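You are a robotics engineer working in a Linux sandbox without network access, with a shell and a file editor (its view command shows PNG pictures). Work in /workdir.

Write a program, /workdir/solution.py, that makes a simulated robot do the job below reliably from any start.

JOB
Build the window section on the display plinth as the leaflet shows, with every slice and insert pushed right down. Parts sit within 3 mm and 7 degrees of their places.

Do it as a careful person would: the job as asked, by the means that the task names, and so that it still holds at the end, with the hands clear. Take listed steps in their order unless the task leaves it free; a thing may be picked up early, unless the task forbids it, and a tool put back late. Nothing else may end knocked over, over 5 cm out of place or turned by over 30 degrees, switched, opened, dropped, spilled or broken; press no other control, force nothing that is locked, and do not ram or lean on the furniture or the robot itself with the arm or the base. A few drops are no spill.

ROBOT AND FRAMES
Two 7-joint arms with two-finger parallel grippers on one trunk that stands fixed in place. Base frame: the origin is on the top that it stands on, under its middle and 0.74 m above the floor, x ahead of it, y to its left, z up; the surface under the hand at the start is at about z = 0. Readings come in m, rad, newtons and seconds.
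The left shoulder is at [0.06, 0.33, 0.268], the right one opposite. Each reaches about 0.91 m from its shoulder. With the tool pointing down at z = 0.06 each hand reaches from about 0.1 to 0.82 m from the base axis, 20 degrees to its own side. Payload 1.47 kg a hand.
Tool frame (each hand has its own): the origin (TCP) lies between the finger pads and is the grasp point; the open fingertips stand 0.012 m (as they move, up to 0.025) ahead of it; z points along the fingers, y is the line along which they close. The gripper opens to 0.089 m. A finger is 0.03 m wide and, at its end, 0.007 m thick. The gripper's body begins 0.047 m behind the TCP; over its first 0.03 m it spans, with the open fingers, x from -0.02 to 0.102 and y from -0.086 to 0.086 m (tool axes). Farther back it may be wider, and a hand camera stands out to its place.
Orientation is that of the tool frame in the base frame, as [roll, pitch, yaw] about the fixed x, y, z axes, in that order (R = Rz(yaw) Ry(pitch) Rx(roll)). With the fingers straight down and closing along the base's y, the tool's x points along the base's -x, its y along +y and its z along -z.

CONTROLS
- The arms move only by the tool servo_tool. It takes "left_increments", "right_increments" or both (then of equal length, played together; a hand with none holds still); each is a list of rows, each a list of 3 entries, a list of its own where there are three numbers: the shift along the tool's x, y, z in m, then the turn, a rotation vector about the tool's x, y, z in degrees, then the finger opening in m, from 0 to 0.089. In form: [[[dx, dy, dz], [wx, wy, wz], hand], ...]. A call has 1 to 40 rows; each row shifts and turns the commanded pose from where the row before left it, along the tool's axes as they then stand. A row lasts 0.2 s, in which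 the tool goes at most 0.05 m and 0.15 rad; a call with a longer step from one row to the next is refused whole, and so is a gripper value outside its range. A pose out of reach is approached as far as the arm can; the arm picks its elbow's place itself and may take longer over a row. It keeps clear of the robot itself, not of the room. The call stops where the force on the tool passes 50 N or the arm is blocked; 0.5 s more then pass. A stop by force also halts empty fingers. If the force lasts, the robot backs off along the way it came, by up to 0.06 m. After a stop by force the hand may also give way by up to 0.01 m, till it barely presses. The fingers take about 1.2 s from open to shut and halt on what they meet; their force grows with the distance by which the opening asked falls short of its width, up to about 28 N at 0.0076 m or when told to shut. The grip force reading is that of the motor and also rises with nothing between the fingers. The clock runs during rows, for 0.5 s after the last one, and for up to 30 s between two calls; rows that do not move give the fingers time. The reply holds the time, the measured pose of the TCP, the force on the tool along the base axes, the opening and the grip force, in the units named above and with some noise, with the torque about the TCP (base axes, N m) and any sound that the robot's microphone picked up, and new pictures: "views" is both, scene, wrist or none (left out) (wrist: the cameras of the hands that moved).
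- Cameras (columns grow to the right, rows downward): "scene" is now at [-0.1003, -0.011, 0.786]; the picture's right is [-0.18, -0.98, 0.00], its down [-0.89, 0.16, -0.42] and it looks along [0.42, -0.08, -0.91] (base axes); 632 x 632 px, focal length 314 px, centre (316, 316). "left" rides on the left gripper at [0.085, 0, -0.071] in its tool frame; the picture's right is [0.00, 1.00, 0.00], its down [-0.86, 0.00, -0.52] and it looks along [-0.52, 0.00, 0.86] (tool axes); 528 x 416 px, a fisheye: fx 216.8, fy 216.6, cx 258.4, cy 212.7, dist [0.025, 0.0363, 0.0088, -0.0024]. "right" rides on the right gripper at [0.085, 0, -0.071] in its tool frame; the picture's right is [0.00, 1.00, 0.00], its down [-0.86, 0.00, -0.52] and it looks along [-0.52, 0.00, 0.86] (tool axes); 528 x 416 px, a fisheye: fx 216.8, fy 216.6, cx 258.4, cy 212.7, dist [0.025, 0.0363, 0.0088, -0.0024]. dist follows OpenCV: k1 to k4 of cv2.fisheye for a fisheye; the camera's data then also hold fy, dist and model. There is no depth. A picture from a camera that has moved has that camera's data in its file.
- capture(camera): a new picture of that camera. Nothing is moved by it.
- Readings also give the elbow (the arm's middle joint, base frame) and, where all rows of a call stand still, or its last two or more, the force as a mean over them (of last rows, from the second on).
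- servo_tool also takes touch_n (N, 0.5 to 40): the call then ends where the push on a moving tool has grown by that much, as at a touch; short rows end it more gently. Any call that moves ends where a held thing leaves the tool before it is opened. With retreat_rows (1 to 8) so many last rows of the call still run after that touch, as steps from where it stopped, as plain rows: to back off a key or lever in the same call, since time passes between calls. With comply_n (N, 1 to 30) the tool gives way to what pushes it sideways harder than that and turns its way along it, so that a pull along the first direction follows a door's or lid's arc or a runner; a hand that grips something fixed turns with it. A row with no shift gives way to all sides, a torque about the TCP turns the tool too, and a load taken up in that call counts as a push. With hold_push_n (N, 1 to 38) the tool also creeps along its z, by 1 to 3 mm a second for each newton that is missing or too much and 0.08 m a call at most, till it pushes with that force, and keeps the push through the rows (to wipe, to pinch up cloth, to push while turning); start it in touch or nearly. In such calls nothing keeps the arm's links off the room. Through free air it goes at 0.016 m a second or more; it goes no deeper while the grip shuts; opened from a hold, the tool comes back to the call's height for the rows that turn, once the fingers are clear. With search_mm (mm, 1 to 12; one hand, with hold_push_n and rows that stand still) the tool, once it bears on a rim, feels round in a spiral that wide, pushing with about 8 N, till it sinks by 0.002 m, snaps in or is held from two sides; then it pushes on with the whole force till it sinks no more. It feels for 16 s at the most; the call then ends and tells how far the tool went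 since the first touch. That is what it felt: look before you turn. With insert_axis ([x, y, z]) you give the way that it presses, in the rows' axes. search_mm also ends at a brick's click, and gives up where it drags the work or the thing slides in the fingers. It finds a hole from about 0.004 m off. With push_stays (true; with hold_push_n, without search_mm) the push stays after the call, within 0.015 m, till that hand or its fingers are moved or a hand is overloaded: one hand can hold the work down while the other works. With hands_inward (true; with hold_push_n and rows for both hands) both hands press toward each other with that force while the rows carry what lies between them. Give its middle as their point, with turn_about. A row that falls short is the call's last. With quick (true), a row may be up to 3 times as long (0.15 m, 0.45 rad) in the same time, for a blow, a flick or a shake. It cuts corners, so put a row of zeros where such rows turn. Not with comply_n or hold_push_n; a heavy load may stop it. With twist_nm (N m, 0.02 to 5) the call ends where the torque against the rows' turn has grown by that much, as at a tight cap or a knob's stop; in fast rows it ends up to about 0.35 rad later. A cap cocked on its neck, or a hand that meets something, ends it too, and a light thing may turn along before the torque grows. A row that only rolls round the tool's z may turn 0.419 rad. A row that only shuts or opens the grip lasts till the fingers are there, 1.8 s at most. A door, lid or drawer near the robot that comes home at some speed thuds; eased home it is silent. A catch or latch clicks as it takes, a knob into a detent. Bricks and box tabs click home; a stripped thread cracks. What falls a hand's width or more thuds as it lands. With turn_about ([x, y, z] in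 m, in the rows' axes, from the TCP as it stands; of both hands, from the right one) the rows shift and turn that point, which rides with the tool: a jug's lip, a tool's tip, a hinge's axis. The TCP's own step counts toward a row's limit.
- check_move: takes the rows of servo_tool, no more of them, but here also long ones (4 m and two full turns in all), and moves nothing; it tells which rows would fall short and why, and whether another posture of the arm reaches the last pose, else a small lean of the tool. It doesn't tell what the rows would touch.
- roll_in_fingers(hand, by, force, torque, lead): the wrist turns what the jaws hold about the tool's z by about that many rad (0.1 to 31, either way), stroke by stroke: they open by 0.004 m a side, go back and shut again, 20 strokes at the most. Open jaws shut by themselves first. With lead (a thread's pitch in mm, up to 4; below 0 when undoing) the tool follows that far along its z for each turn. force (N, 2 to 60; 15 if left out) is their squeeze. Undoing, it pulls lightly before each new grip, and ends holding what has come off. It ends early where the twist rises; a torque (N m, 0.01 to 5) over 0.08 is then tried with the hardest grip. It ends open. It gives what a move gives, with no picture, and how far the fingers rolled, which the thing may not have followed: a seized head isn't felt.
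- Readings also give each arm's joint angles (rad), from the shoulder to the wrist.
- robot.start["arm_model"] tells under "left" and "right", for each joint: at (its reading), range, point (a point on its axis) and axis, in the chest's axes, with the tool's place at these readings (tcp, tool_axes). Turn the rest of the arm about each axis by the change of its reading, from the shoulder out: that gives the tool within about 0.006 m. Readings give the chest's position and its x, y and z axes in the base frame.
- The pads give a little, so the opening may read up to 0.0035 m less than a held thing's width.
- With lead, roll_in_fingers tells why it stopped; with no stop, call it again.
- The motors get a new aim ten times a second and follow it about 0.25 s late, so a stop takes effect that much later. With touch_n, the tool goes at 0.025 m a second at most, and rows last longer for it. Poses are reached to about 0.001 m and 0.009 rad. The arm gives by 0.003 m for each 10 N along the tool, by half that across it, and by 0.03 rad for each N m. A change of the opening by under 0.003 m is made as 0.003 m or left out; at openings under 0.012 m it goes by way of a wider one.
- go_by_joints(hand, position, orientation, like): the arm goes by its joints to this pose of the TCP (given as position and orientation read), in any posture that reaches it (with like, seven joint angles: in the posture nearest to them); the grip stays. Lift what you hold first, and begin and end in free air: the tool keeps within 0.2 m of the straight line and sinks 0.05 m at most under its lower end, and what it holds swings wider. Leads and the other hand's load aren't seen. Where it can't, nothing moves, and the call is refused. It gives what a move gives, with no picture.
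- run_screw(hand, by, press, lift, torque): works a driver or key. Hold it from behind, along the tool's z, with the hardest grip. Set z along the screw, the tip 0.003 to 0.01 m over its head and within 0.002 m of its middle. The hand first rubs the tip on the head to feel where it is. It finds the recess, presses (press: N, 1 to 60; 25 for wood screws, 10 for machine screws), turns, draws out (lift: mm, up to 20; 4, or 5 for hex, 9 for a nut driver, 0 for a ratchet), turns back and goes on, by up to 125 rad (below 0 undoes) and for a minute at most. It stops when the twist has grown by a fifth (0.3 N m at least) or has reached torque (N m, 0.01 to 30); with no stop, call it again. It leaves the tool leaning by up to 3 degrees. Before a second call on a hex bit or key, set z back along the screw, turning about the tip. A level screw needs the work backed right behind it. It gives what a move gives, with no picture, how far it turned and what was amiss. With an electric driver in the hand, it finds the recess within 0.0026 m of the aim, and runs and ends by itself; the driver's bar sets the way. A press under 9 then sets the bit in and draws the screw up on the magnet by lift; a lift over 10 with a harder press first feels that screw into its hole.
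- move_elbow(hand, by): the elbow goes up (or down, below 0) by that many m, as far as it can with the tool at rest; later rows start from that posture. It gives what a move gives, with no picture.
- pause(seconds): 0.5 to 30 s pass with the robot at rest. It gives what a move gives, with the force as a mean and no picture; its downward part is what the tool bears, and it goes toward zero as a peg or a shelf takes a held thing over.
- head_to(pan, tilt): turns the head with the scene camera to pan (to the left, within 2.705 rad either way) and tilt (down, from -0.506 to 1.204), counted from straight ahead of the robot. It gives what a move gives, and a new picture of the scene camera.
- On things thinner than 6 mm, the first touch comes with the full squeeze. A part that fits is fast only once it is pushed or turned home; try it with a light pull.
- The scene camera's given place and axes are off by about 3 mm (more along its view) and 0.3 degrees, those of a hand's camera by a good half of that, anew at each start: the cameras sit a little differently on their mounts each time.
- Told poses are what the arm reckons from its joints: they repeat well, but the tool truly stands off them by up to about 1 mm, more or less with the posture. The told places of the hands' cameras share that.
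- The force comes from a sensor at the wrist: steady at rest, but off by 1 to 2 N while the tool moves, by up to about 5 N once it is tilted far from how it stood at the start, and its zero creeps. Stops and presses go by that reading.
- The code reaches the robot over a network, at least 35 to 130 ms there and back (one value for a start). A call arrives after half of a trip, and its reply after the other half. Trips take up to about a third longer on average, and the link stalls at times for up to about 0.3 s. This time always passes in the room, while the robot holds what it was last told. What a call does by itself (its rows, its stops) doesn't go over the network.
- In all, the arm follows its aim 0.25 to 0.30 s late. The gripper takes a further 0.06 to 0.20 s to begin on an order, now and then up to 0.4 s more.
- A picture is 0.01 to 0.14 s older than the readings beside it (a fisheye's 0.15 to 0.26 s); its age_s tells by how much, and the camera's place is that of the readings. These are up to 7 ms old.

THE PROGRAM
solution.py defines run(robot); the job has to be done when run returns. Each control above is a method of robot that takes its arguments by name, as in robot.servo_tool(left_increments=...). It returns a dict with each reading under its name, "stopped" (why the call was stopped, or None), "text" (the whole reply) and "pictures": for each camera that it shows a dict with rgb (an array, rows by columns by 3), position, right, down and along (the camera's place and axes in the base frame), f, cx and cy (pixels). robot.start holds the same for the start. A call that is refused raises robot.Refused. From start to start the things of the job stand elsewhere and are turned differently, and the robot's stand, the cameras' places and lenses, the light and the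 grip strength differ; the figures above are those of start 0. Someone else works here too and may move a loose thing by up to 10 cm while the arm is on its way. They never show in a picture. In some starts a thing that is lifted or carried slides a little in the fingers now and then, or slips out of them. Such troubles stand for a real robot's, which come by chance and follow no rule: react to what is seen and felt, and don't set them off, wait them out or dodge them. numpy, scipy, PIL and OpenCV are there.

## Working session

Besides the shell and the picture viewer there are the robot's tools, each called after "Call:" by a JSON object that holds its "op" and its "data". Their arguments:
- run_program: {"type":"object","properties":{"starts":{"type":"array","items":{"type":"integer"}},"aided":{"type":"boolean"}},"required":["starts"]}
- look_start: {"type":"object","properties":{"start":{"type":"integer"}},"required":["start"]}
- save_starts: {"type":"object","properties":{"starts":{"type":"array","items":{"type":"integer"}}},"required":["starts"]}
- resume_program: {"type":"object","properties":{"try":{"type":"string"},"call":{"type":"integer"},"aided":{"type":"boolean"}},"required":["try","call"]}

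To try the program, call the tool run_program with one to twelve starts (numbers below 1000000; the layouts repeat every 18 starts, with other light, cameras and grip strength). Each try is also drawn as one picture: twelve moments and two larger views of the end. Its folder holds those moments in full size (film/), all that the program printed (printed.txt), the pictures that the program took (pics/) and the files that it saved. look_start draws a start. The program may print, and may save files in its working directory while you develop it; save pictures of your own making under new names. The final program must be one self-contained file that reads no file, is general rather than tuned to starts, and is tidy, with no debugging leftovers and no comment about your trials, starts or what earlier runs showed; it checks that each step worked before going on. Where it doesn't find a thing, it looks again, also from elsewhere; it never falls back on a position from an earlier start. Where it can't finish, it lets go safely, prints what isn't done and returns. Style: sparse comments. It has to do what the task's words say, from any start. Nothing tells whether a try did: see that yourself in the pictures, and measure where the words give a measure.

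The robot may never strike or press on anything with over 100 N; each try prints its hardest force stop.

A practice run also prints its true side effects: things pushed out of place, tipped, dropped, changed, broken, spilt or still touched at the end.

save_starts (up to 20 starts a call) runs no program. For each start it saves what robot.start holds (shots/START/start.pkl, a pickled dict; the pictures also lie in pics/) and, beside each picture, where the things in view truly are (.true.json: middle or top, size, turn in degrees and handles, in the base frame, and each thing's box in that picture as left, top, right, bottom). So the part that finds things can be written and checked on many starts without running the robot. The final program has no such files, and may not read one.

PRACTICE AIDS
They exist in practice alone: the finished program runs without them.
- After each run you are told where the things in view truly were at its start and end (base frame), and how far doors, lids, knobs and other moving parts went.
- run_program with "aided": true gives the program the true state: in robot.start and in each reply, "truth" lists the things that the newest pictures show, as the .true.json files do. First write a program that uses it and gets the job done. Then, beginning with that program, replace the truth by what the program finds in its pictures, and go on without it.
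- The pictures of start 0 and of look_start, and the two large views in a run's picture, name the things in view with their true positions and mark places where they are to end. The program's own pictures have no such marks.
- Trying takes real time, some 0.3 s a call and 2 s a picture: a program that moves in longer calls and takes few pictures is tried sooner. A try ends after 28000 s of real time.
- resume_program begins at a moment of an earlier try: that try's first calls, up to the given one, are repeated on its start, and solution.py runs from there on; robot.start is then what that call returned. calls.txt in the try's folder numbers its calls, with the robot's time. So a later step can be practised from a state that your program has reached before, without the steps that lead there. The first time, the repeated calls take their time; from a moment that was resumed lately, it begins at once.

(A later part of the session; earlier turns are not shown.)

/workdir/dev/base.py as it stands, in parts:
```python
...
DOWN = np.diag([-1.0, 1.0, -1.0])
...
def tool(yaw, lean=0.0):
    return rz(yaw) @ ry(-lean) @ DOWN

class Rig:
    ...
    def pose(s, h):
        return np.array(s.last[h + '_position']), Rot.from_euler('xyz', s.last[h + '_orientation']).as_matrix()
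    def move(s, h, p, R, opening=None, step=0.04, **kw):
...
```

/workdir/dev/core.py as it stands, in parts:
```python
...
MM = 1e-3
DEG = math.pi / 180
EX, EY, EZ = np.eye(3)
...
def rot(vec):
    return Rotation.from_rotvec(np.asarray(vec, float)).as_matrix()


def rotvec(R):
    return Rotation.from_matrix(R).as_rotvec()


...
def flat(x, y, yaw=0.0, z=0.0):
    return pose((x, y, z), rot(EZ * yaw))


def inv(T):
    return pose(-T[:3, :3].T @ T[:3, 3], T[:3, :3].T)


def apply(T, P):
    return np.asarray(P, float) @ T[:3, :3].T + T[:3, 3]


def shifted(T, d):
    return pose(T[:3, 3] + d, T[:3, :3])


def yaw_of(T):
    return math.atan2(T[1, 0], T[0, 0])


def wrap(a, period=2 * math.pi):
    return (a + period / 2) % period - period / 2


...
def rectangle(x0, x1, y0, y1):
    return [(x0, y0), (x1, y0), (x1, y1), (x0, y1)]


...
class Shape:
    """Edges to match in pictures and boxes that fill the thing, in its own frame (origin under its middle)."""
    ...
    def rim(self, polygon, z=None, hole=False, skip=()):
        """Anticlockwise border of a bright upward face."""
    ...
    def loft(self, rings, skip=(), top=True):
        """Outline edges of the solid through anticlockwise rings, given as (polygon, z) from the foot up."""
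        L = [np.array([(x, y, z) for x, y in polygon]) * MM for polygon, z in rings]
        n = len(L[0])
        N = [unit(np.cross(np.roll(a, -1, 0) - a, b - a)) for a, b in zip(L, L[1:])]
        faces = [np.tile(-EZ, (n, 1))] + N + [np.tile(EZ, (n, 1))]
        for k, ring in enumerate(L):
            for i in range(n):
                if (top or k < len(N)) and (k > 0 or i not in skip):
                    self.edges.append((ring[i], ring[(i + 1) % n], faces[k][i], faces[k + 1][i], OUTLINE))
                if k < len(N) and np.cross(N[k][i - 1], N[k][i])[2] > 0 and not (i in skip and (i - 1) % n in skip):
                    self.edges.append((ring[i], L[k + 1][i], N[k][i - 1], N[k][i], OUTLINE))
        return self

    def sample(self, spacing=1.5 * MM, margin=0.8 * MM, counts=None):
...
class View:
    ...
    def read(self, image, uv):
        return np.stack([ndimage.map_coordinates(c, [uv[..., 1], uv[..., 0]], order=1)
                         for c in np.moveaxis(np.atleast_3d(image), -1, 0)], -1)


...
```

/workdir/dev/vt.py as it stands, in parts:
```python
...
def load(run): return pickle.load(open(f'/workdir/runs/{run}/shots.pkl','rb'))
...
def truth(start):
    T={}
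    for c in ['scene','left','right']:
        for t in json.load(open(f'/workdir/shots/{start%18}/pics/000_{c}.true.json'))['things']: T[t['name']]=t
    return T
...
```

```bash
cd /workdir/dev; cat > ex3.py <<'EOF'

def run(robot):
    import time
    g = Rig(robot)
    h = 'right'
    def show(tag, p, R):
        p1, R1 = g.pose(h)
        print(tag, np.round((p1 - p) * 1000, 1), np.round(np.degrees(Rot.from_matrix(R1 @ R.T).as_rotvec()), 2), g.last['time'], g.last[h + '_contact_force'])
    p = np.array([0.2, -0.1, 0.15]); R = tool(-1.57)
    g.move(h, p, R); show('move', p, R)
    for k in range(2):
        g.last = robot.pause(seconds=0.5); show('pause', p, R)
    for k in range(2):
        g.last = robot.servo_tool(right_increments=[[[0, 0, 0], [0, 0, 0], 0.089]]); show('zero', p, R)
    for k in range(5):
        g.last = robot.servo_tool(right_increments=[[[0.0003, 0, 0], [0, 0, 0], 0.089]]); show('x.3', p, R)
    for k in range(4):
        g.last = robot.servo_tool(right_increments=[[[0, 0.0003, 0], [0, 0.1, 0], 0.089]]); show('y.3', p, R)
    for k in range(4):
        g.move(h, p, R); show('fix', p, R)
    print(list(g.last.keys()))
    def rows(way):
        p0, R0 = g.pose(h); out = []
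        for p1, R1 in way:
            out.append([(R0.T @ (p1 - p0)).tolist(), np.degrees(Rot.from_matrix(R0.T @ R1).as_rotvec()).tolist(), 0.05]); p0, R0 = p1, R1
        return out
    b = np.array([0.102, -0.425, 0.1])
    for yd, lean in [(-121 + 90, 0), (-121, 0), (-211, 0), (-211, 30), (-211, -30), (-211, 45), (-31, -30), (-31, -45), (-121, -30), (-121, -45)]:
        R = tool(math.radians(yd), math.radians(lean))
        t = time.time()
        r = robot.check_move(right_increments=rows([(np.array([0.35, -0.3, 0.2]), tool(math.radians((yd - 90) / 2))), (np.array([0.3, -0.5, 0.2]), tool(math.radians(yd))), (b + [0, 0, 0.08], R), (b, R)]))
        print(yd, lean, round(time.time() - t, 1), {k: v for k, v in r.items() if k != 'truth'})
EOF
cat base.py ex3.py > ../solution.py
```

```text
(no output)
```

Call:
{"op": "run_program", "data": {"starts": [2]}}

```text
start 2: the program ran to its end; ended at 20 s after 28 calls; force stops 0; side effects: none; picture: runs/004_start2/film.png
truly, at the start (base frame, m): cill slice middle [0.343, 0.138, 0.02], turned -54.0 degrees; frame slice middle [0.223, -0.317, 0.025], turned 177.0 degrees; sash slice middle [0.08, 0.166, 0.03], turned 82.0 degrees; bead slice middle [0.102, -0.425, 0.045], turned -121.0 degrees; glazing slice middle [0.345, -0.265, 0.038], turned 137.0 degrees; square steel insert middle [0.318, -0.382, 0.037], turned 46.0 degrees; wide steel insert middle [0.268, 0.315, 0.042], turned -112.0 degrees; yellow foam insert middle [0.328, -0.085, 0.04], turned -6.0 degrees; green foam insert middle [0.324, -0.127, 0.045], turned -6.0 degrees; blue glazing bridge middle [0.32, -0.167, 0.052], turned -96.0 degrees; leaflet middle [0.503, -0.229, 0.133], turned -92.0 degrees; insert holder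 middle [0.324, -0.127, 0.011], turned -96.0 degrees; display plinth middle [0.16, -0.1, 0.016], turned -90.0 degrees
truly, at the end (base frame, m): cill slice middle [0.343, 0.138, 0.02], turned -54.0 degrees; frame slice middle [0.223, -0.317, 0.025], turned 177.0 degrees; sash slice middle [0.08, 0.166, 0.03], turned 82.0 degrees; bead slice middle [0.102, -0.425, 0.045], turned -121.0 degrees; glazing slice middle [0.345, -0.265, 0.038], turned 137.0 degrees; square steel insert middle [0.318, -0.382, 0.037], turned 46.0 degrees; wide steel insert middle [0.268, 0.315, 0.042], turned -112.0 degrees; yellow foam insert middle [0.328, -0.085, 0.04], turned -6.0 degrees; green foam insert middle [0.324, -0.127, 0.045], turned -6.0 degrees; blue glazing bridge middle [0.32, -0.167, 0.052], turned -96.0 degrees; display plinth middle [0.16, -0.1, 0.016], turned -90.0 degrees; insert holder middle [0.324, -0.127, 0.011], turned -96.0 degrees; leaflet middle [0.503, -0.229, 0.133], turned -92.0 degrees
ow 4: the arm would meet the robot's body; short by 0.07 m and 0.0 rad; no clear posture reaches the last pose from here; it does with the tool turned by [0.157, -0.087, -0.192] rad about the base axes)", 'right hand would fall short': "row 4 (row 4: the arm would meet the robot's body; short by 0.07 m and 0.0 rad; no clear posture reaches the last pose from here; it does with the tool turned by [0.157, -0.087, -0.192] rad about the base axes)", 'pictures': {}}
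-31 -30 0.5 {'stopped': None, 'text': "right hand would fall short: row 3, 4 (row 3: the arm would meet the robot's body; short by 0.037 m and 0.087 rad; no clear posture reaches the last pose from here; it does with the tool turned by [0.192, -0.122, -0.14] rad about the base axes)", 'right hand would fall short': "row 3, 4 (row 3: the arm would meet the robot's body; short by 0.037 m and 0.087 rad; no clear posture reaches the last pose from here; it does with the tool turned by [0.192, -0.122, -0.14] rad about the base axes)", 'pictures': {}}
-31 -45 0.4 {'stopped': None, 'text': "right hand would fall short: row 4 (row 4: the arm would meet the robot's body; short by 0.07 m and 0.0 rad; no clear posture reaches the last pose from here; it does with the tool turned by [0.209, 0.087, -0.14] rad about the base axes)", 'right hand would fall short': "row 4 (row 4: the arm would meet the robot's body; short by 0.07 m and 0.0 rad; no clear posture reaches the last pose from here; it does with the tool turned by [0.209, 0.087, -0.14] rad about the base axes)", 'pictures': {}}
-121 -30 0.5 {'stopped': None, 'text': "right hand would fall short: row 3, 4 (row 3: the arm would meet the robot's body; short by 0.024 m and 0.052 rad; no clear posture reaches the last pose from here)", 'right hand would fall short': "row 3, 4 (row 3: the arm would meet the robot's body; short by 0.024 m and 0.052 rad; no clear posture reaches the last pose from here)", 'pictures': {}}
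-121 -45 0.4 {'stopped': None, 'text': "right hand would fall short: row 3, 4 (row 3: the arm would meet the robot's body; short by 0.025 m and 0.087 rad; no clear posture reaches the last pose from here; it does with the tool turned by [0.192, 0.314, 0.367] rad about the base axes)", 'right hand would fall short': "row 3, 4 (row 3: the arm would meet the robot's body; short by 0.025 m and 0.087 rad; no clear posture reaches the last pose from here; it does with the tool turned by [0.192, 0.314, 0.367] rad about the base axes)", 'pictures': {}}
```

```bash
cd /workdir; sed -e "s/, 'right hand would fall short.*//" runs/004_start2/printed.txt | cut -c1-330
```

```text
move [-0.4 -0.8 -0.6] [-0.29 -0.09 -0.15] 3.2 [0.0, -0.1, 0.0]
pause [-0.3 -0.7 -0.2] [-0.23 -0.02  0.02] 4.3 [-0.1, -0.1, 0.0]
pause [-0.3 -0.8 -0.2] [-0.23 -0.02  0.02] 5.4 [0.0, 0.0, -0.1]
zero [-0.3 -0.8 -0.2] [-0.23 -0.02  0.02] 6.5 [0.1, -0.2, 0.2]
zero [-0.3 -0.8 -0.2] [-0.23 -0.02  0.02] 7.3 [0.0, 0.0, 0.0]
x.3 [ 0.   0.5 -0.1] [-0.23 -0.02  0.02] 8.2 [0.1, 0.0, 0.1]
x.3 [ 0.   0.4 -0.1] [-0.23 -0.02  0.02] 9.0 [0.0, 0.1, -0.3]
x.3 [ 0.   0.4 -0.1] [-0.23 -0.02  0.02] 9.8 [0.1, 0.0, 0.0]
x.3 [-0.8  1.7 -0.3] [-0.23 -0.02  0.02] 10.7 [0.1, -0.1, 0.0]
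x.3 [-0.8  1.6 -0.3] [-0.23 -0.02  0.02] 11.7 [0.0, 0.0, -0.2]
y.3 [ 0.1  1.4 -0.1] [-0.23 -0.02  0.02] 12.6 [-0.1, 0.1, 0.1]
y.3 [ 0.   1.3 -0.2] [ 0.29 -0.09  0.08] 13.4 [0.2, -0.2, 0.1]
y.3 [ 0.   1.3 -0.2] [ 0.29 -0.09  0.08] 14.3 [0.0, -0.1, 0.2]
y.3 [ 0.   1.3 -0.2] [ 0.29 -0.09  0.08] 15.1 [0.0, -0.1, 0.2]
fix [ 1.   0.4 -0.2] [ 0.29 -0.09  0.08] 15.9 [0.0, 0.0, 0.0]
fix [-0.2  0.6  0.7] [-0.23  0.03  0.02] 16.8 [0.1, 0.0, 0.0]
fix [-0.3 -0.5 -0.6] [-0.23  0.03  0.02] 17.6 [0.0, -0.1, -0.1]
fix [-0.2 -0.8  0.6] [ 0.29 -0.09 -0.44] 18.4 [0.1, 0.1, 0.2]
['stopped', 'text', 'time', 'left_position', 'left_orientation', 'left_contact_force', 'left_torque', 'left_finger_gap', 'left_grip_force', 'left_joint angles', 'left_elbow', 'right_position', 'right_orientation', 'right_contact_force', 'right_torque', 'right_finger_gap', 'right_grip_force', 'right_joint angles', 'right_elbow', 
-31 0 0.4 {'stopped': None, 'text': "right hand would fall short: row 3, 4 (row 3: the arm would meet the robot's body; short by 0.097 m and 0.0 rad; no clear posture reaches the last pose from here)"
-121 0 0.4 {'stopped': None, 'text': "right hand would fall short: row 3, 4 (row 3: the arm would meet the robot's body; short by 0.052 m and 0.0 rad; no clear posture reaches the last pose from here)"
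-211 0 0.4 {'stopped': None, 'text': "right hand would fall short: row 3, 4 (row 3: the arm would meet the robot's body; short by 0.037 m and 0.0 rad; no clear posture reaches the last pose from here)"
-211 30 0.5 {'stopped': None, 'text': "right hand would fall short: row 4 (row 4: the arm would meet the robot's body; short by 0.073 m and 0.0 rad; no clear posture reaches the last pose from here; it does with the tool turned by [0.192, -0.122, -0.14] rad about the base axes)"
-211 -30 0.4 {'stopped': None, 'text': "right hand would fall short: row 3, 4 (row 3: the arm would meet the robot's body; short by 0.076 m and 0.192 rad; no clear posture reaches the last pose from here)"
-211 45 0.5 {'stopped': None, 'text': "right hand would fall short: row 4 (row 4: the arm would meet the robot's body; short by 0.07 m and 0.0 rad; no clear posture reaches the last pose from here; it does with the tool turned by [0.157, -0.087, -0.192] rad about the base axes)"
-31 -30 0.5 {'stopped': None, 'text': "right hand would fall short: row 3, 4 (row 3: the arm would meet the robot's body; short by 0.037 m and 0.087 rad; no clear posture reaches the last pose from here; it does with the tool turned by [0.192, -0.122, -0.14] rad about the base axes)"
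-31 -45 0.4 {'stopped': None, 'text': "right hand would fall short: row 4 (row 4: the arm would meet the robot's body; short by 0.07 m and 0.0 rad; no clear posture reaches the last pose from here; it does with the tool turned by [0.209, 0.087, -0.14] rad about the base axes)"
-121 -30 0.5 {'stopped': None, 'text': "right hand would fall short: row 3, 4 (row 3: the arm would meet the robot's body; short by 0.024 m and 0.052 rad; no clear posture reaches the last pose from here)"
-121 -45 0.4 {'stopped': None, 'text': "right hand would fall short: row 3, 4 (row 3: the arm would meet the robot's body; short by 0.025 m and 0.087 rad; no clear posture reaches the last pose from here; it does with the tool turned by [0.192, 0.314, 0.367] rad about the base axes)"
```

```bash
cd /workdir/dev; cat > ex4.py <<'EOF'

def run(robot):
    g = Rig(robot)
    h = 'right'
    log = []
    p = np.array([0.3, -0.1, 0.2]); R = tool(0)
    g.move(h, p, R)
    g.last = robot.pause(seconds=0.5)
    cmd = np.zeros(6)
    def step(d, w=(0, 0, 0), n=1, **kw):
        g.last = robot.servo_tool(right_increments=[[list(DOWN @ np.array(d) * 1e-3 / n), list(DOWN @ np.array(w) / n), 0.089]] * n, **kw)
        cmd[:3] += d; cmd[3:] += w
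        p1, R1 = g.pose(h)
        log.append([*cmd, *((p1 - p) * 1000), *np.degrees(Rot.from_matrix(R1 @ R.T).as_rotvec()), *g.last[h + '_joint angles'], g.last['time']])
    step([0, 0, 0])
    for ax in range(3):
        for sg in [1] * 20 + [-1] * 20: step(np.eye(3)[ax] * 0.2 * sg)
    for ax in range(3):
        for sg in [1] * 12 + [-1] * 12: step([0, 0, 0], np.eye(3)[ax] * 0.1 * sg)
    for k in range(12): step([0, 0, -3])
    for k in range(6): step([0, 0, 10]); step([0, 0, -10], n=4)
    for k in range(6): step([0, 0, -5], n=2, touch_n=5)
    for k in range(6): step([0, 0, -3], n=2, comply_n=3)
    pickle.dump(np.array(log), open('log.pkl', 'wb'))
EOF
cat base.py ex4.py > ../solution.py
```

```text
(no output)
```

Call:
{"op": "run_program", "data": {"starts": [1], "aided": true}}

```text
start 1: the program ran to its end; ended at 187 s after 231 calls; force stops 0; side effects: none; picture: runs/005_start1/film.png
truly, at the start (base frame, m): cill slice middle [0.313, 0.069, 0.02], turned -54.0 degrees; frame slice middle [0.231, -0.336, 0.025], turned 17.0 degrees; sash slice middle [0.344, 0.197, 0.03], turned -162.0 degrees; bead slice middle [0.353, -0.409, 0.045], turned -66.0 degrees; glazing slice middle [0.436, -0.366, 0.038], turned 157.0 degrees; square steel insert middle [0.295, -0.538, 0.037], turned 152.0 degrees; wide steel insert middle [0.378, 0.35, 0.042], turned 65.0 degrees; yellow foam insert middle [0.516, -0.043, 0.04], turned 5.0 degrees; green foam insert middle [0.52, -0.085, 0.045], turned 5.0 degrees; blue glazing bridge middle [0.523, -0.125, 0.052], turned -85.0 degrees; display plinth middle [0.36, -0.15, 0.016], turned -90.0 degrees; insert holder middle [0.52, -0.085, 0.011], turned -85.0 degrees; leaflet middle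 [0.693, -0.207, 0.133], turned -93.0 degrees
truly, at the end (base frame, m): cill slice middle [0.313, 0.069, 0.02], turned -54.0 degrees; frame slice middle [0.231, -0.336, 0.025], turned 17.0 degrees; sash slice middle [0.344, 0.197, 0.03], turned -162.0 degrees; bead slice middle [0.353, -0.409, 0.045], turned -66.0 degrees; glazing slice middle [0.436, -0.366, 0.038], turned 157.0 degrees; square steel insert middle [0.295, -0.538, 0.037], turned 152.0 degrees; wide steel insert middle [0.378, 0.35, 0.042], turned 65.0 degrees; yellow foam insert middle [0.516, -0.043, 0.04], turned 5.0 degrees; green foam insert middle [0.52, -0.085, 0.045], turned 5.0 degrees; blue glazing bridge middle [0.523, -0.125, 0.052], turned -85.0 degrees; display plinth middle [0.36, -0.15, 0.016], turned -90.0 degrees; insert holder middle [0.52, -0.085, 0.011], turned -85.0 degrees; leaflet middle [0.693, -0.207, 0.133], turned -93.0 degrees
```

```bash
cd /workdir/dev; python3 -c "
import pickle,numpy as np
try:
    import matplotlib; print('mpl')
except Exception as e: print(e)
L=pickle.load(open('../runs/005_start1/log.pkl','rb'))
np.set_printoptions(precision=2,suppress=True,linewidth=200)
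prev=None
for i,l in enumerate(L):
    if i>192: print(i,'err',l[6:12]-l[:6]); continue
    if prev is None or np.abs(l[6:9]-prev[6:9]).max()>0.15 or np.abs(l[9:12]-prev[9:12]).max()>0.08: print(i,l[:6],l[6:12],(l[12:19]-L[0][12:19])*1000)
    prev=l
"
```

```text
No module named 'matplotlib'
0 [0. 0. 0. 0. 0. 0.] [ 0.    0.    0.2   0.03 -0.   -0.03] [0. 0. 0. 0. 0. 0. 0.]
3 [0.6 0.  0.  0.  0.  0. ] [ 1.1  -0.2   0.2   0.03 -0.   -0.03] [ 0.  2. -2. -2.  0. -2. -4.]
7 [1.4 0.  0.  0.  0.  0. ] [ 1.1  -0.1   0.2   0.03  0.    0.09] [ 0.  2. -2. -2.  0. -2. -2.]
8 [1.6 0.  0.  0.  0.  0. ] [ 2.   -0.1   0.1   0.03 -0.   -0.03] [ 0.  4. -4. -4.  0. -2. -5.]
13 [2.6 0.  0.  0.  0.  0. ] [ 3.2   0.7  -0.1   0.03 -0.   -0.03] [ 2.  9. -7. -7.  2. -3. -7.]
18 [3.6 0.  0.  0.  0.  0. ] [ 4.3   0.4   0.1   0.03 -0.   -0.03] [  2.  11.  -9.  -9.   2.  -5. -11.]
24 [3.2 0.  0.  0.  0.  0. ] [ 3.2   0.7  -0.1   0.03  0.    0.09] [ 2.  9. -5. -7.  2. -5. -7.]
25 [3. 0. 0. 0. 0. 0.] [ 3.3   0.7   0.    0.03 -0.   -0.03] [ 2.  9. -5. -7.  2. -5. -7.]
29 [2.2 0.  0.  0.  0.  0. ] [ 2.2   0.7  -0.3   0.03  0.    0.09] [ 0.  7. -4. -5.  2. -3. -5.]
30 [2. 0. 0. 0. 0. 0.] [ 2.2   0.8  -0.2   0.03 -0.   -0.03] [ 0.  7. -4. -5.  2. -3. -5.]
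34 [1.2 0.  0.  0.  0.  0. ] [ 1.1   0.   -0.4   0.03 -0.11  0.09] [-2.  2.  0.  0.  0. -3. -4.]
35 [1. 0. 0. 0. 0. 0.] [ 1.1   0.   -0.4   0.03 -0.   -0.03] [-2.  2. -2. -2.  0. -2. -4.]
39 [0.2 0.  0.  0.  0.  0. ] [ 0.1   0.1  -0.1   0.03 -0.11  0.09] [-2.  0.  2.  2.  0. -2.  0.]
40 [-0.  0.  0.  0.  0.  0.] [ 0.1   0.1  -0.1   0.03 -0.   -0.03] [-2.  0.  2.  2.  0. -2. -2.]
41 [-0.   0.2  0.   0.   0.   0. ] [ 0.1   0.1  -0.1   0.03  0.    0.09] [-2.  0.  2.  2.  0. -2. -2.]
42 [-0.   0.4  0.   0.   0.   0. ] [ 0.4   1.   -0.4   0.03  0.    0.09] [ 0.  4.  2. -2.  2. -3.  0.]
43 [-0.   0.6  0.   0.   0.   0. ] [ 0.5   1.   -0.3   0.03 -0.   -0.03] [ 0.  4.  2. -2.  2. -3.  0.]
47 [-0.   1.4  0.   0.   0.   0. ] [ 0.3   2.1  -0.5   0.03  0.    0.09] [ 2.  7.  2. -4.  4. -5.  0.]
48 [-0.   1.6  0.   0.   0.   0. ] [ 0.4   2.1  -0.4   0.03 -0.   -0.03] [ 2.  7.  0. -4.  4. -5.  0.]
50 [-0.  2.  0.  0.  0.  0.] [ 0.4   2.1  -0.4   0.03  0.    0.09] [ 2.  7.  0. -4.  4. -5.  0.]
52 [-0.   2.4  0.   0.   0.   0. ] [ 0.4   2.1  -0.4   0.03 -0.   -0.03] [ 2.  7.  0. -4.  4. -5.  0.]
53 [-0.   2.6  0.   0.   0.   0. ] [ 0.6   3.   -0.1   0.03 -0.   -0.03] [ 3. 11.  0. -5.  5. -7.  0.]
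58 [-0.   3.6  0.   0.   0.   0. ] [ 0.8   3.7  -0.3   0.03 -0.   -0.03] [ 5. 14.  0. -7.  7. -9.  0.]
59 [-0.   3.8  0.   0.   0.   0. ] [ 0.7   3.6  -0.3   0.03  0.    0.09] [ 5. 14.  0. -7.  7. -9.  0.]
60 [-0.  4.  0.  0.  0.  0.] [ 0.8   3.6  -0.3   0.03 -0.   -0.03] [ 5. 14.  0. -7.  7. -9.  0.]
65 [-0.  3.  0.  0.  0.  0.] [ 0.6   2.7  -0.5   0.03 -0.   -0.03] [ 3. 11.  0. -5.  5. -7.  0.]
70 [-0.  2.  0.  0.  0.  0.] [ 0.4   1.9   0.7   0.03 -0.11 -0.03] [ 2.  5.  2. -5.  4. -3. -2.]
71 [-0.   1.8  0.   0.   0.   0. ] [ 0.4   1.9   0.6   0.03 -0.   -0.03] [ 2.  7.  2. -5.  4. -2. -2.]
75 [-0.  1.  0.  0.  0.  0.] [ 0.3   0.9   0.5   0.03 -0.11 -0.03] [-2.  4.  3. -2.  2. -2. -2.]
76 [-0.   0.8  0.   0.   0.   0. ] [ 0.2   0.9   0.5   0.03 -0.   -0.03] [-2.  4.  3. -2.  4. -2. -2.]
80 [-0. -0.  0.  0.  0.  0.] [ 0.   -0.1   0.4   0.03 -0.11 -0.03] [-4.  0.  3.  0.  2.  0. -2.]
81 [-0.  -0.   0.2  0.   0.   0. ] [ 0.   -0.1   0.4   0.03 -0.   -0.03] [-4.  0.  3.  0.  2.  0. -2.]
86 [-0.  -0.   1.2  0.   0.   0. ] [-0.1  -0.1   1.5   0.03 -0.11  0.09] [-4. -2.  5. -2.  2.  4. -2.]
87 [-0.  -0.   1.4  0.   0.   0. ] [-0.1  -0.2   1.3   0.03 -0.   -0.03] [-4. -2.  5. -2.  2.  4. -2.]
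90 [-0. -0.  2.  0.  0.  0.] [ 0.    0.    2.3   0.03 -0.11  0.09] [-4. -3.  5. -4.  2.  5. -2.]
91 [-0.  -0.   2.2  0.   0.   0. ] [ 0.   -0.1   2.2   0.03 -0.   -0.03] [-4. -3.  5. -4.  2.  5. -2.]
95 [-0. -0.  3.  0.  0.  0.] [ 0.2   0.2   3.4   0.03 -0.11 -0.03] [-4. -3.  7. -5.  2.  9. -2.]
96 [-0.  -0.   3.2  0.   0.   0. ] [ 0.2   0.1   3.3   0.03 -0.   -0.03] [-4. -3.  7. -5.  2.  9. -2.]
100 [-0. -0.  4.  0.  0.  0.] [ 0.1  -0.1   4.4   0.03 -0.11 -0.03] [-4. -5.  9. -9.  4. 12. -2.]
101 [-0.  -0.   3.8  0.   0.   0. ] [ 0.1  -0.1   4.3   0.03 -0.   -0.03] [-4. -5.  9. -7.  4. 12. -2.]
103 [-0.  -0.   3.4  0.   0.   0. ] [ 0.1   0.    3.    0.03 -0.   -0.03] [-4. -3.  7. -5.  4.  9. -2.]
108 [-0.  -0.   2.4  0.   0.   0. ] [ 0.   -0.2   2.    0.03 -0.   -0.03] [-4. -2.  5. -4.  2.  5. -2.]
109 [-0.  -0.   2.2  0.   0.   0. ] [ 0.   -0.2   2.2   0.03 -0.   -0.03] [-4. -2.  5. -4.  2.  5. -2.]
110 [-0. -0.  2.  0.  0.  0.] [ 0.   -0.2   2.2   0.03  0.    0.09] [-4. -2.  5. -4.  2.  5. -2.]
111 [-0.  -0.   1.8  0.   0.   0. ] [ 0.   -0.2   2.2   0.03 -0.   -0.03] [-4. -2.  5. -4.  2.  5. -2.]
113 [-0.  -0.   1.4  0.   0.   0. ] [ 0.1  -0.2   1.    0.03 -0.   -0.03] [-4.  0.  5. -2.  2.  2. -2.]
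118 [-0.  -0.   0.4  0.   0.   0. ] [ 0.1  -0.3  -0.1   0.03 -0.   -0.03] [-4.  0.  3.  0.  2. -2. -2.]
119 [-0.  -0.   0.2  0.   0.   0. ] [ 0.1  -0.2   0.1   0.03 -0.   -0.03] [-5.  0.  3.  0.  2. -2. -2.]
123 [-0.  -0.  -0.   0.3  0.   0. ] [ 0.2  -0.4   0.2   0.49 -0.11  0.02] [-7. -7.  3.  7.  0. -9. -4.]
124 [-0.  -0.  -0.   0.4  0.   0. ] [ 0.1  -0.3   0.    0.49 -0.11  0.09] [-7. -7.  3.  7.  0. -9. -4.]
128 [-0.  -0.  -0.   0.8  0.   0. ] [ 0.    0.7   0.2   1.01 -0.17  0.02] [ -9. -12.   2.  10.   0. -17.  -5.]
129 [-0.  -0.  -0.   0.9  0.   0. ] [ 0.    0.4   0.2   1.01 -0.17  0.09] [ -9. -14.   2.  12.   0. -16.  -5.]
138 [-0.  -0.  -0.   0.6  0.   0. ] [-0.1   0.5   0.1   0.49 -0.11  0.09] [-7. -5.  3.  5.  2. -9. -4.]
143 [-0.  -0.  -0.   0.1  0.   0. ] [-0.1   0.6   0.   -0.03 -0.    0.09] [-4.  4.  5.  0.  4. -3. -4.]
144 [-0. -0. -0.  0.  0.  0.] [ 0.    0.6   0.1  -0.03 -0.11  0.09] [-4.  4.  5.  0.  4. -3. -4.]
148 [-0.  -0.  -0.   0.   0.4  0. ] [ 0.1   0.6   0.1   0.09  0.52 -0.03] [ -2.   5.  -2.  -5.  11.   0. -11.]
149 [-0.  -0.  -0.   0.   0.5  0. ] [0.1  0.5  0.1  0.09 0.4  0.09] [ -2.   5.  -2.  -5.  11.   0. -11.]
153 [-0.  -0.  -0.   0.   0.9  0. ] [0.3  0.6  0.1  0.21 0.92 0.09] [  2.   9.  -9.  -9.  19.   4. -18.]
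162 [-0.  -0.  -0.   0.   0.6  0. ] [ 0.1   0.5  -0.1   0.09  0.4  -0.03] [ -2.   5.  -2.  -4.  11.   0. -11.]
167 [-0.  -0.  -0.   0.   0.1  0. ] [ 0.    0.5   0.    0.03 -0.11  0.09] [-5.  4.  5.  0.  4. -3. -4.]
168 [-0. -0. -0.  0.  0.  0.] [ 0.    0.6   0.    0.03 -0.11 -0.03] [-5.  4.  5.  0.  4. -3. -4.]
169 [-0.  -0.  -0.   0.   0.   0.1] [ 0.    0.5  -0.1   0.03 -0.   -0.03] [-5.  4.  5.  0.  4. -3. -4.]
172 [-0.  -0.  -0.   0.   0.   0.4] [ 0.    0.5  -0.1   0.03  0.    0.49] [ -4.   4.   3.   0.   2.  -3. -11.]
173 [-0.  -0.  -0.   0.   0.   0.5] [ 0.    0.6  -0.1   0.03 -0.11  0.49] [ -4.   2.   3.   0.   2.  -3. -11.]
174 [-0.  -0.  -0.   0.   0.   0.6] [ 0.    0.5  -0.1   0.03  0.    0.49] [ -4.   4.   3.   0.   2.  -3. -11.]
175 [-0.  -0.  -0.   0.   0.   0.7] [ 0.    0.5  -0.1   0.03 -0.11  0.49] [ -4.   4.   3.   0.   2.  -3. -11.]
177 [-0.  -0.  -0.   0.   0.   0.9] [ 0.    0.5  -0.2  -0.03 -0.    1.12] [ -2.   2.   2.   0.   2.  -3. -19.]
178 [-0. -0. -0.  0.  0.  1.] [ 0.    0.5  -0.1   0.03 -0.11  1.01] [ -2.   2.   2.   0.   2.  -3. -19.]
179 [-0.  -0.  -0.   0.   0.   1.1] [ 0.    0.5  -0.2   0.03  0.    1.01] [ -2.   2.   2.   0.   2.  -3. -19.]
180 [-0.  -0.  -0.   0.   0.   1.2] [ 0.    0.5  -0.1   0.03 -0.11  1.01] [ -2.   2.   2.   0.   2.  -3. -19.]
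181 [-0.  -0.  -0.   0.   0.   1.1] [ 0.    0.5  -0.1   0.03  0.    1.01] [ -2.   2.   2.   0.   2.  -3. -19.]
182 [-0. -0. -0.  0.  0.  1.] [ 0.    0.5  -0.1   0.03 -0.11  1.01] [ -2.   2.   2.   0.   2.  -3. -19.]
185 [-0.  -0.  -0.   0.   0.   0.7] [ 0.    0.5  -0.2   0.02 -0.11  0.49] [ -4.   4.   3.   0.   4.  -3. -11.]
186 [-0.  -0.  -0.   0.   0.   0.6] [ 0.    0.5  -0.2   0.02  0.    0.49] [ -4.   4.   3.   0.   4.  -3. -11.]
190 [-0.  -0.  -0.   0.   0.   0.2] [ 0.    0.5  -0.2  -0.03 -0.    0.09] [-5.  4.  5.  0.  4. -3. -4.]
193 err [ 0.2   0.5   0.5  -0.03 -0.    0.02]
194 err [ 0.4   0.6   0.2  -0.03 -0.    0.02]
195 err [ 0.3  -0.3  -0.5  -0.03 -0.    0.02]
196 err [ 0.5  -0.2  -0.5  -0.03 -0.    0.02]
197 err [ 0.4   0.2   0.2  -0.03 -0.11  0.02]
198 err [ 0.5   0.   -0.3  -0.03 -0.    0.02]
199 err [ 0.5   0.   -0.3  -0.03 -0.    0.02]
200 err [ 0.7   0.1   0.4  -0.03 -0.    0.02]
201 err [ 0.7   0.1   0.2  -0.03 -0.    0.02]
202 err [ 0.4   0.1   0.2  -0.03 -0.    0.02]
203 err [ 0.4   0.3   0.   -0.03 -0.    0.02]
204 err [ 0.8   0.2   0.4  -0.03 -0.    0.02]
205 err [ 0.1  -0.2   0.4   0.09 -0.11  0.09]
206 err [ 0.2   0.3  -0.3  -0.03 -0.    0.02]
207 err [-0.1   0.5   0.5   0.09 -0.11  0.09]
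208 err [-0.1  -0.3   0.2  -0.03 -0.    0.02]
209 err [-0.3   0.4   0.2  -0.03 -0.11  0.09]
210 err [ 0.1   0.5  -0.   -0.03 -0.    0.02]
211 err [-0.3   0.3   0.1   0.09 -0.11  0.02]
212 err [ 0.3   0.5  -0.3  -0.03 -0.    0.09]
213 err [ 0.2   0.1  -0.3   0.09 -0.11  0.09]
214 err [ 0.    0.4  -0.   -0.03 -0.    0.02]
215 err [-0.2   0.2   0.1  -0.03 -0.11  0.09]
216 err [ 0.1   0.3  -0.6  -0.03 -0.    0.02]
217 err [ 0.3   0.6   0.3  -0.03 -0.    0.02]
218 err [ 0.1   0.6  -0.4  -0.03 -0.    0.09]
219 err [ 0.4   0.3   0.1  -0.03 -0.    0.09]
220 err [ 0.6  -0.1   0.1  -0.03 -0.    0.02]
221 err [ 0.7   0.4  -0.4  -0.03 -0.    0.09]
222 err [ 0.5   0.5   0.1  -0.03 -0.    0.09]
223 err [ 0.3  -0.3  -0.3  -0.03 -0.    0.09]
224 err [ 0.7   0.   -0.5  -0.03 -0.    0.09]
225 err [ 0.6   0.1  -0.4  -0.03 -0.    0.09]
226 err [ 0.7   0.2   0.1  -0.03 -0.    0.09]
227 err [ 0.6  -0.1  -0.2  -0.03 -0.    0.02]
228 err [-0.2   0.3  -0.3  -0.03 -0.    0.09]
```

```bash
cd /workdir/dev; python3 - <<'EOF'
s=open('core.py').read()
s=s.replace("and not (i in skip and (i - 1) % n in skip):","and i not in skip and (i - 1) % n not in skip:")
open('core.py','w').write(s)
EOF
cat > parts.py <<'EOF'


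# ---------------------------------------------------------------- the things of the job

def profile(height, outer, holes, boxes, gaskets=()):
    shape = Shape(height, 'white').rim(outer).loft([(outer, 0), (outer, height)], skip=gaskets, top=False)
    for hole in holes:
        shape.rim(hole, hole=True)
    for box in boxes:
        shape.box(*box)
    return shape.sample()


def bar(width, depth, height, colour, bevel, wall=None):
    def ring(k):
        return rectangle(k - width / 2, width / 2 - k, k - depth / 2, depth / 2 - k)

    shape = Shape(height, colour, turns=4 if width == depth else 2)
    shape.loft([(ring(bevel), 0), (ring(0), 3), (ring(0), height - 3), (ring(bevel), height)])
    if wall:
        shape.rim(ring(wall), hole=True)
    return shape.box(-width / 2, width / 2, -depth / 2, depth / 2).sample()


def glazing_unit():
    outer = rectangle(-35, 35, -14, 14)
    shape = Shape(75, 'white').rim(rectangle(-35, 35, 10, 14)).rim(rectangle(-35, 35, -14, -10))
    shape.rim(rectangle(-30, -22, -10, 10), skip=(0, 2)).loft([(outer, 0), (outer, 75)], top=False)
    return shape.box(-35, 35, -14, 14).sample()


def plinth_pegs():
    shape = Shape(30, 'red')
    for x0, x1, y0, y1 in [(-103.25, -82.25, -35, -9), (-74.25, -27.25, -3, 9.5), (-12.2, 28.8, -17, -6.5),
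                           (36.6, 44.8, -67.45, -52.05), (77, 107.75, -42.45, -23.5)]:
        foot, top = rectangle(x0, x1, y0, y1), rectangle(x0 + 2.5, x1 - 2.5, y0 + 2.5, y1 - 2.5)
        shape.loft([(foot, 18), (foot, 26.2), (top, 30)]).rim(top).box(x0, x1, y0, y1, 18, 27)
    return shape.box(109.5, 115.5, -47, -19, 18, 31).sample()


SHAPES = {
    'cill': profile(
        40, [(-11.5, -64.5), (16.5, -64.5), (16.5, 5.5), (10.5, 5.5), (-0.6, 61.3), (-2.6, 64.5), (-16.4, 64.5),
             (-16.4, 60.4), (-11.5, 59.5)],
        [rectangle(-8.5, 13.5, -61.5, -45.5), rectangle(-8.5, 13.5, -43, -16), rectangle(-8.5, 13.5, -13.5, 2.5),
         [(-8.5, 5.5), (7.5, 5.5), (3, 28.5), (-8.5, 28.5)], [(-8.5, 31), (2.4, 31), (-2.8, 57.5), (-8.5, 57.5)]],
        [(-11.5, 16.5, -64.5, 5.5), (-11.5, 8, 5.5, 33), (-11.5, 2.5, 33, 64.5), (-16.5, -11.5, 59.5, 64.5)]),
    'frame': profile(
        50, [(-37, -35), (17, -35), (17, 21), (37, 21), (37, 27), (29, 35), (-37, 35)],
        [rectangle(-34, 14, 18.5, 32), rectangle(-34, -20.5, -16, 16), rectangle(-18, 14, -16, 16),
         rectangle(-34, 14, -32, -18.5), [(17, 24), (34, 24), (34, 26), (28, 32), (17, 32)]],
        [(-37, 17, -35, 35), (17, 35, 21, 33)], gaskets=(2,)),
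    'sash': profile(
        60, [(-39, -34), (23, -34), (23, 20), (43, 20), (43, 25), (34, 34), (-25, 34), (-25, -22), (-43, -22),
             (-43, -30)],
        [rectangle(-22, 20, 19.5, 31), rectangle(-22, 20, -16, 17), rectangle(-22, 20, -31, -18.5),
         rectangle(-39.4, -25, -31, -25), [(23, 23), (40, 23), (40, 24), (33, 31), (23, 31)]],
        [(-25, 23, -34, 34), (23, 41, 20, 32), (-42, -25, -34, -22)], gaskets=(2, 7)),
    'square steel': bar(31, 31, 74, 'steel', 1.2, wall=1.8),
    'wide steel': bar(41, 32, 84, 'steel', 1.2, wall=1.8),
    'yellow foam': bar(47, 12, 70, 'yellow', 1.4),
    'green foam': bar(41, 11.5, 80, 'green', 1.4),
    'glazing': glazing_unit(),
    'bridge': bar(5, 28, 94, 'blue', 1.5),
    'bead': profile(90, [(-10, -11.2), (5, -11.2), (10, -2.2), (10, 11.2), (-10, 11.2)],
                    [rectangle(-7, 2.1, -8.2, 8.2)], [(-10, 10, -11.2, 11.2)], gaskets=(3,)),
    'plinth': plinth_pegs(),
}
DECK = 18 * MM

# The leaflet's steps in order: what locates the part, and its place on that (mm).
SEATS = {
    'cill': ('plinth', -95.25, 7.5),
    'frame': ('plinth', -40.75, -22.0),
    'sash': ('plinth', 9.3, -37.0),
    'square steel': ('frame', -2.0, 0.0),
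    'wide steel': ('sash', -1.0, 0.5),
    'yellow foam': ('frame', -10.0, -25.25),
    'green foam': ('sash', -1.0, -24.75),
    'glazing': ('plinth', 74.0, -33.0),
    'bridge': ('plinth', 35.7, -33.0),
    'bead': ('plinth', 43.15, -59.75),
}
EOF
cat > arm.py <<'EOF'


# ---------------------------------------------------------------- the arms

DOWN = np.diag([-1.0, 1.0, -1.0])
CAMERA = np.array([0.085, 0.0, -0.071])
WIDEST = 0.089


def tool_at(p, yaw=0.0, lean=0.0):
    """The tool pointing down; a positive lean lowers the camera's side."""
    return pose(p, rot(EZ * yaw) @ rot(-EY * lean) @ DOWN)


def heading(T):
    return math.atan2(-T[0, 1], T[1, 1])


def tip_ahead(gap):
    """The fingers swing on 55 mm links, so their tips advance as they close."""
    return math.sqrt(0.055 ** 2 - (gap / 2 - 0.009) ** 2) - 0.030


def finger_boxes(gap):
    tip, y = tip_ahead(gap), gap / 2
    boxes = []
    for x, y0, y1, z0, z1 in [(0.015, y, y + 0.008, tip - 0.032, tip), (0.016, y, y + 0.02, tip - 0.048, tip - 0.032),
                              (0.02, y, y + 0.042, -0.08, tip - 0.048)]:
        boxes += [np.array([[-x, y0, z0], [x, y1, z1]]), np.array([[-x, -y1, z0], [x, -y0, z1]])]
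    return boxes


def legs(start, stops, shift, turn, ease=False):
    """Poses along stops given as (pose, unwrapped heading), at most shift and turn apart."""
    out = []
    for (A, a), (B, b) in zip([start, *stops], stops):
        Sa, Sb = rot(-EZ * a) @ A[:3, :3], rot(-EZ * b) @ B[:3, :3]
        swing, d = rotvec(Sa.T @ Sb), B[:3, 3] - A[:3, 3]
        n = max(1, math.ceil(np.linalg.norm(d) / shift), math.ceil((abs(b - a) + np.linalg.norm(swing)) / turn))
        steps = np.array([0.5] + [1.0] * (n - 1) + [0.5]) if ease and n > 1 else np.ones(n)
        for s in np.cumsum(steps) / steps.sum():
            out.append(pose(A[:3, 3] + d * s, rot(EZ * (a + (b - a) * s)) @ Sa @ rot(swing * s)))
    return out


class Arm:
    def __init__(self, robot, side, state):
        self.robot, self.side, self.state = robot, side, state
        self.sign = 1 if side == 'left' else -1
        self.mount = np.eye(4)
        self.opening = self.gap
        self.aim = self.T
        self.turn = heading(self.aim)

    def reading(self, name):
        return self.state[f'{self.side}_{name}']

    @property
    def T(self):
        return pose(self.reading('position'), Rotation.from_euler('xyz', self.reading('orientation')).as_matrix())

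    @property
    def gap(self):
        return self.reading('finger_gap')

    @property
    def force(self):
        return np.array(self.reading('contact_force'))

    def near(self, T):
        return T, self.turn + wrap(heading(T) - self.turn)

    def rows(self, poses, opening):
        rows = []
        for A, B in zip([self.aim, *poses], poses):
            step = inv(A) @ B
            rows.append([step[:3, 3].tolist(), (rotvec(step[:3, :3]) / DEG).tolist(), float(opening)])
        return rows

    def reaches(self, stops):
        poses = legs((self.aim, self.turn), stops, 0.12, 0.6)
        if len(poses) > 40:
            poses = legs((self.aim, self.turn), stops, 0.5, 1.5)
        try:
            reply = self.robot.check_move(**{f'{self.side}_increments': self.rows(poses, self.opening)})
        except self.robot.Refused:
            return False
        self.why = reply['text']
        return 'short' not in reply['text']

    def send(self, poses, **options):
        reply = self.robot.servo_tool(**{f'{self.side}_increments': self.rows(poses, self.opening)},
                                      **{'views': 'none', **options})
        self.state.update(reply)
        for T in poses:
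            self.turn += wrap(heading(T) - self.turn)
        self.aim = poses[-1]
        if reply['stopped'] or np.linalg.norm(self.T[:3, 3] - self.aim[:3, 3]) > 4 * MM:
            self.aim, self.turn = self.near(self.T)
            return False
        return True

    def follow(self, stops, speed=1.0, **options):
        poses = legs((self.aim, self.turn), stops, 0.045 * speed, 0.14 * min(1.0, 1.3 * speed), ease=True)
        return all(self.send(poses[k:k + 40], **options) for k in range(0, len(poses), 40))

    def move(self, T, speed=1.0, **options):
        return self.follow([self.near(T)], speed, **options)

    def grip(self, opening):
        self.opening = float(np.clip(opening, 0, WIDEST))
        self.send([self.aim] * 2)

    def look(self):
        self.send([self.aim], views='wrist')
        self.picture = self.state['pictures'][self.side]
        return self.picture
EOF
cat > ex5.py <<'EOF'

import pickle
NAMES = {'cill': 'cill slice', 'frame': 'frame slice', 'sash': 'sash slice', 'square steel': 'square steel insert', 'wide steel': 'wide steel insert', 'yellow foam': 'yellow foam insert', 'green foam': 'green foam insert', 'glazing': 'glazing slice', 'bridge': 'blue glazing bridge', 'bead': 'bead slice', 'plinth': 'display plinth'}
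def run(robot):
    state = dict(robot.start)
    arms = {s: Arm(robot, s, state) for s in ('left', 'right')}
    shots = []; truth = {t['name']: t for t in robot.start['truth']}
    def shot(a, tag):
        pic = a.look()
        shots.append(dict(tag=tag, hand=a.side, pic=pic, state={k: v for k, v in state.items() if k != 'pictures'}))
        truth.update({t['name']: t for t in state['truth']})
    def park(a):
        up = shifted(a.aim, [0, 0, max(0, 0.32 - a.aim[2, 3])])
        ok = a.follow([a.near(up), (tool_at((0.28, a.sign * 0.56, 0.34), a.sign * 45 * DEG), a.sign * 45 * DEG)])
        if not ok: print('park', a.side, state['stopped'])
    for a in arms.values(): park(a)
    r = robot.head_to(pan=0.0, tilt=1.1); state.update(r)
    truth.update({t['name']: t for t in state['truth']})
    shots.append(dict(tag='scene', hand=None, pic=r['pictures']['scene']))
    Tt = lambda n: flat(*truth[NAMES[n]]['centre'][:2], truth[NAMES[n]]['yaw'] * DEG, truth[NAMES[n]]['foot_top_z'][0])
    for a in arms.values():
        for x, y, z, yaw in [(0.28, 0.52, 0.26, 45), (0.44, 0.40, 0.29, 0), (0.42, 0.18, 0.29, 0), (0.24, 0.13, 0.26, 0)]:
            yaw *= a.sign * DEG
            if not a.follow([(tool_at((x, a.sign * y, z), yaw), yaw)]): print('survey', a.side, x, y, state['stopped'], a.T[:3, 3])
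            shot(a, 'survey')
        P = Tt('plinth')
        for yaw in (0, 90, 180):
            yaw *= a.sign * DEG
            p = apply(P, (0, -0.03, 0.125)) + rot(EZ * yaw) @ EX * 0.04
            st = [(tool_at(p, yaw), yaw)]
            if not a.reaches(st): print('calib', a.side, yaw, a.why); continue
            a.follow(st)
            shot(a, 'calib')
        a.move(shifted(a.aim, [0, 0, 0.1]))
        a.follow([(tool_at((0.33, a.sign * 0.15, 0.25), a.sign * 90 * DEG), a.sign * 90 * DEG)])
        grips = {'cill': (2.5, -13, 0), 'frame': (-10, 0, 90), 'sash': (1, 0, 90), 'bead': (0, 0, 0), 'glazing': (-5, 0, 90), 'wide steel': (0, 0, 90), 'square steel': (0, 0, 90)}
        for n, (gx, gy, ga) in grips.items():
            T = Tt(n); p = apply(T, (gx * MM, gy * MM, SHAPES[n].height + 0.004))
            near = min(np.hypot(p[0] - 0.06, abs(p[1]) - 0.33), np.hypot(p[0], p[1]))
            if near > 0.215: continue
            out = []
            for flip in (0, 180):
                y = yaw_of(T) + (90 + ga + flip) * DEG
                y = a.sign * 2.7 + wrap(y - a.sign * 2.7)
                s = ''
                for lean in (-45, -30, -15, 0, 15, 30, 45):
                    G = tool_at(p, y, lean * DEG)
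                    via = tool_at((0.33, p[1], 0.22), y, lean * DEG)
                    ok = a.reaches([(via, y), (shifted(G, [0, 0, 0.1]), y), (G, y)])
                    s += '#' if ok else ('.' if 'no clear posture' in a.why else 'o')
                out.append(f'{y / DEG:5.0f} {s}')
            print(a.side[0], n[:5].ljust(5), np.round(p[:2], 2), round(near, 3), *out)
        park(a)
    pickle.dump(shots, open('shots.pkl', 'wb'))
EOF
cat core.py parts.py arm.py ex5.py > ../solution.py
```

```text
(no output)
```

Call:
{"op": "run_program", "data": {"starts": [2,14], "aided": true}}

```text
start 2: the program ran to its end; ended at 84 s after 155 calls; force stops 0; side effects: none; picture: runs/006_start2/film.png
truly, at the start (base frame, m): cill slice middle [0.343, 0.138, 0.02], turned -54.0 degrees; frame slice middle [0.223, -0.317, 0.025], turned 177.0 degrees; sash slice middle [0.08, 0.166, 0.03], turned 82.0 degrees; bead slice middle [0.102, -0.425, 0.045], turned -121.0 degrees; glazing slice middle [0.345, -0.265, 0.038], turned 137.0 degrees; square steel insert middle [0.318, -0.382, 0.037], turned 46.0 degrees; wide steel insert middle [0.268, 0.315, 0.042], turned -112.0 degrees; yellow foam insert middle [0.328, -0.085, 0.04], turned -6.0 degrees; green foam insert middle [0.324, -0.127, 0.045], turned -6.0 degrees; blue glazing bridge middle [0.32, -0.167, 0.052], turned -96.0 degrees; leaflet middle [0.503, -0.229, 0.133], turned -92.0 degrees; insert holder middle [0.324, -0.127, 0.011], turned -96.0 degrees; display plinth middle [0.16, -0.1, 0.016], turned -90.0 degrees
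truly, at the end (base frame, m): cill slice middle [0.343, 0.138, 0.02], turned -54.0 degrees; frame slice middle [0.223, -0.317, 0.025], turned 177.0 degrees; sash slice middle [0.08, 0.166, 0.03], turned 82.0 degrees; bead slice middle [0.102, -0.425, 0.045], turned -121.0 degrees; glazing slice middle [0.345, -0.265, 0.038], turned 137.0 degrees; square steel insert middle [0.318, -0.382, 0.037], turned 46.0 degrees; wide steel insert middle [0.268, 0.315, 0.042], turned -112.0 degrees; yellow foam insert middle [0.328, -0.085, 0.04], turned -6.0 degrees; green foam insert middle [0.324, -0.127, 0.045], turned -6.0 degrees; blue glazing bridge middle [0.32, -0.167, 0.052], turned -96.0 degrees
l frame [ 0.23 -0.32] 0.173    -3 .oo....   177 ..#ooo.
l sash  [0.08 0.17] 0.164   262 ###....    82 ...####
l bead  [ 0.1  -0.42] 0.104   329 .......   149 .......
l wide  [0.27 0.32] 0.209    68 #######   248 #######
r frame [ 0.23 -0.32] 0.173    -3 ###....  -183 ..o####
r sash  [0.08 0.17] 0.164   -98 ###....  -278 ...##oo
r bead  [ 0.1  -0.42] 0.104   -31 .......  -211 .......
r wide  [0.27 0.32] 0.209  -292 ...####  -112 ###o...

start 14: the program ran to its end; ended at 73 s after 127 calls; force stops 0; side effects: none; picture: runs/006_start14/film.png
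truly, at the start (base frame, m): cill slice middle [0.283, 0.162, 0.02], turned -139.0 degrees; frame slice middle [0.178, -0.333, 0.025], turned -163.0 degrees; sash slice middle [0.112, 0.122, 0.03], turned -72.0 degrees; bead slice middle [0.129, -0.409, 0.045], turned -121.0 degrees; glazing slice middle [0.364, -0.327, 0.038], turned -2.0 degrees; square steel insert middle [0.284, -0.289, 0.037], turned -137.0 degrees; wide steel insert middle [0.344, 0.324, 0.042], turned -169.0 degrees; yellow foam insert middle [0.423, -0.062, 0.04], turned 1.0 degrees; green foam insert middle [0.424, -0.104, 0.045], turned 1.0 degrees; blue glazing bridge middle [0.424, -0.144, 0.052], turned -89.0 degrees; insert holder middle [0.424, -0.104, 0.011], turned -89.0 degrees; leaflet middle [0.58, -0.082, 0.133], turned -87.0 degrees; display plinth middle [0.26, -0.1, 0.016], turned -90.0 degrees
truly, at the end (base frame, m): cill slice middle [0.283, 0.162, 0.02], turned -139.0 degrees; frame slice middle [0.178, -0.333, 0.025], turned -163.0 degrees; sash slice middle [0.112, 0.122, 0.03], turned -72.0 degrees; bead slice middle [0.129, -0.409, 0.045], turned -121.0 degrees; glazing slice middle [0.364, -0.327, 0.038], turned -2.0 degrees; square steel insert middle [0.284, -0.289, 0.037], turned -137.0 degrees; wide steel insert middle [0.344, 0.324, 0.042], turned -169.0 degrees; yellow foam insert middle [0.423, -0.062, 0.04], turned 1.0 degrees; green foam insert middle [0.424, -0.104, 0.045], turned 1.0 degrees; blue glazing bridge middle [0.424, -0.144, 0.052], turned -89.0 degrees
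l frame [ 0.19 -0.33] 0.128    17 oo.....   197 ....ooo
l sash  [0.11 0.12] 0.165   108 ..o####   288 ####o..
l bead  [ 0.13 -0.41] 0.105   329 .......   149 .......
r frame [ 0.19 -0.33] 0.128    17 ##.....  -163 ....###
r sash  [0.11 0.12] 0.165  -252 ..#####   -72 #####..
r bead  [ 0.13 -0.41] 0.105   -31 #......  -211 ....###
```

```bash
cd /workdir/dev; sed -i 's/            if near > 0.215: continue/            if True: continue/' ex5.py; cat core.py parts.py arm.py ex5.py > ../solution.py
```

```text
(no output)
```

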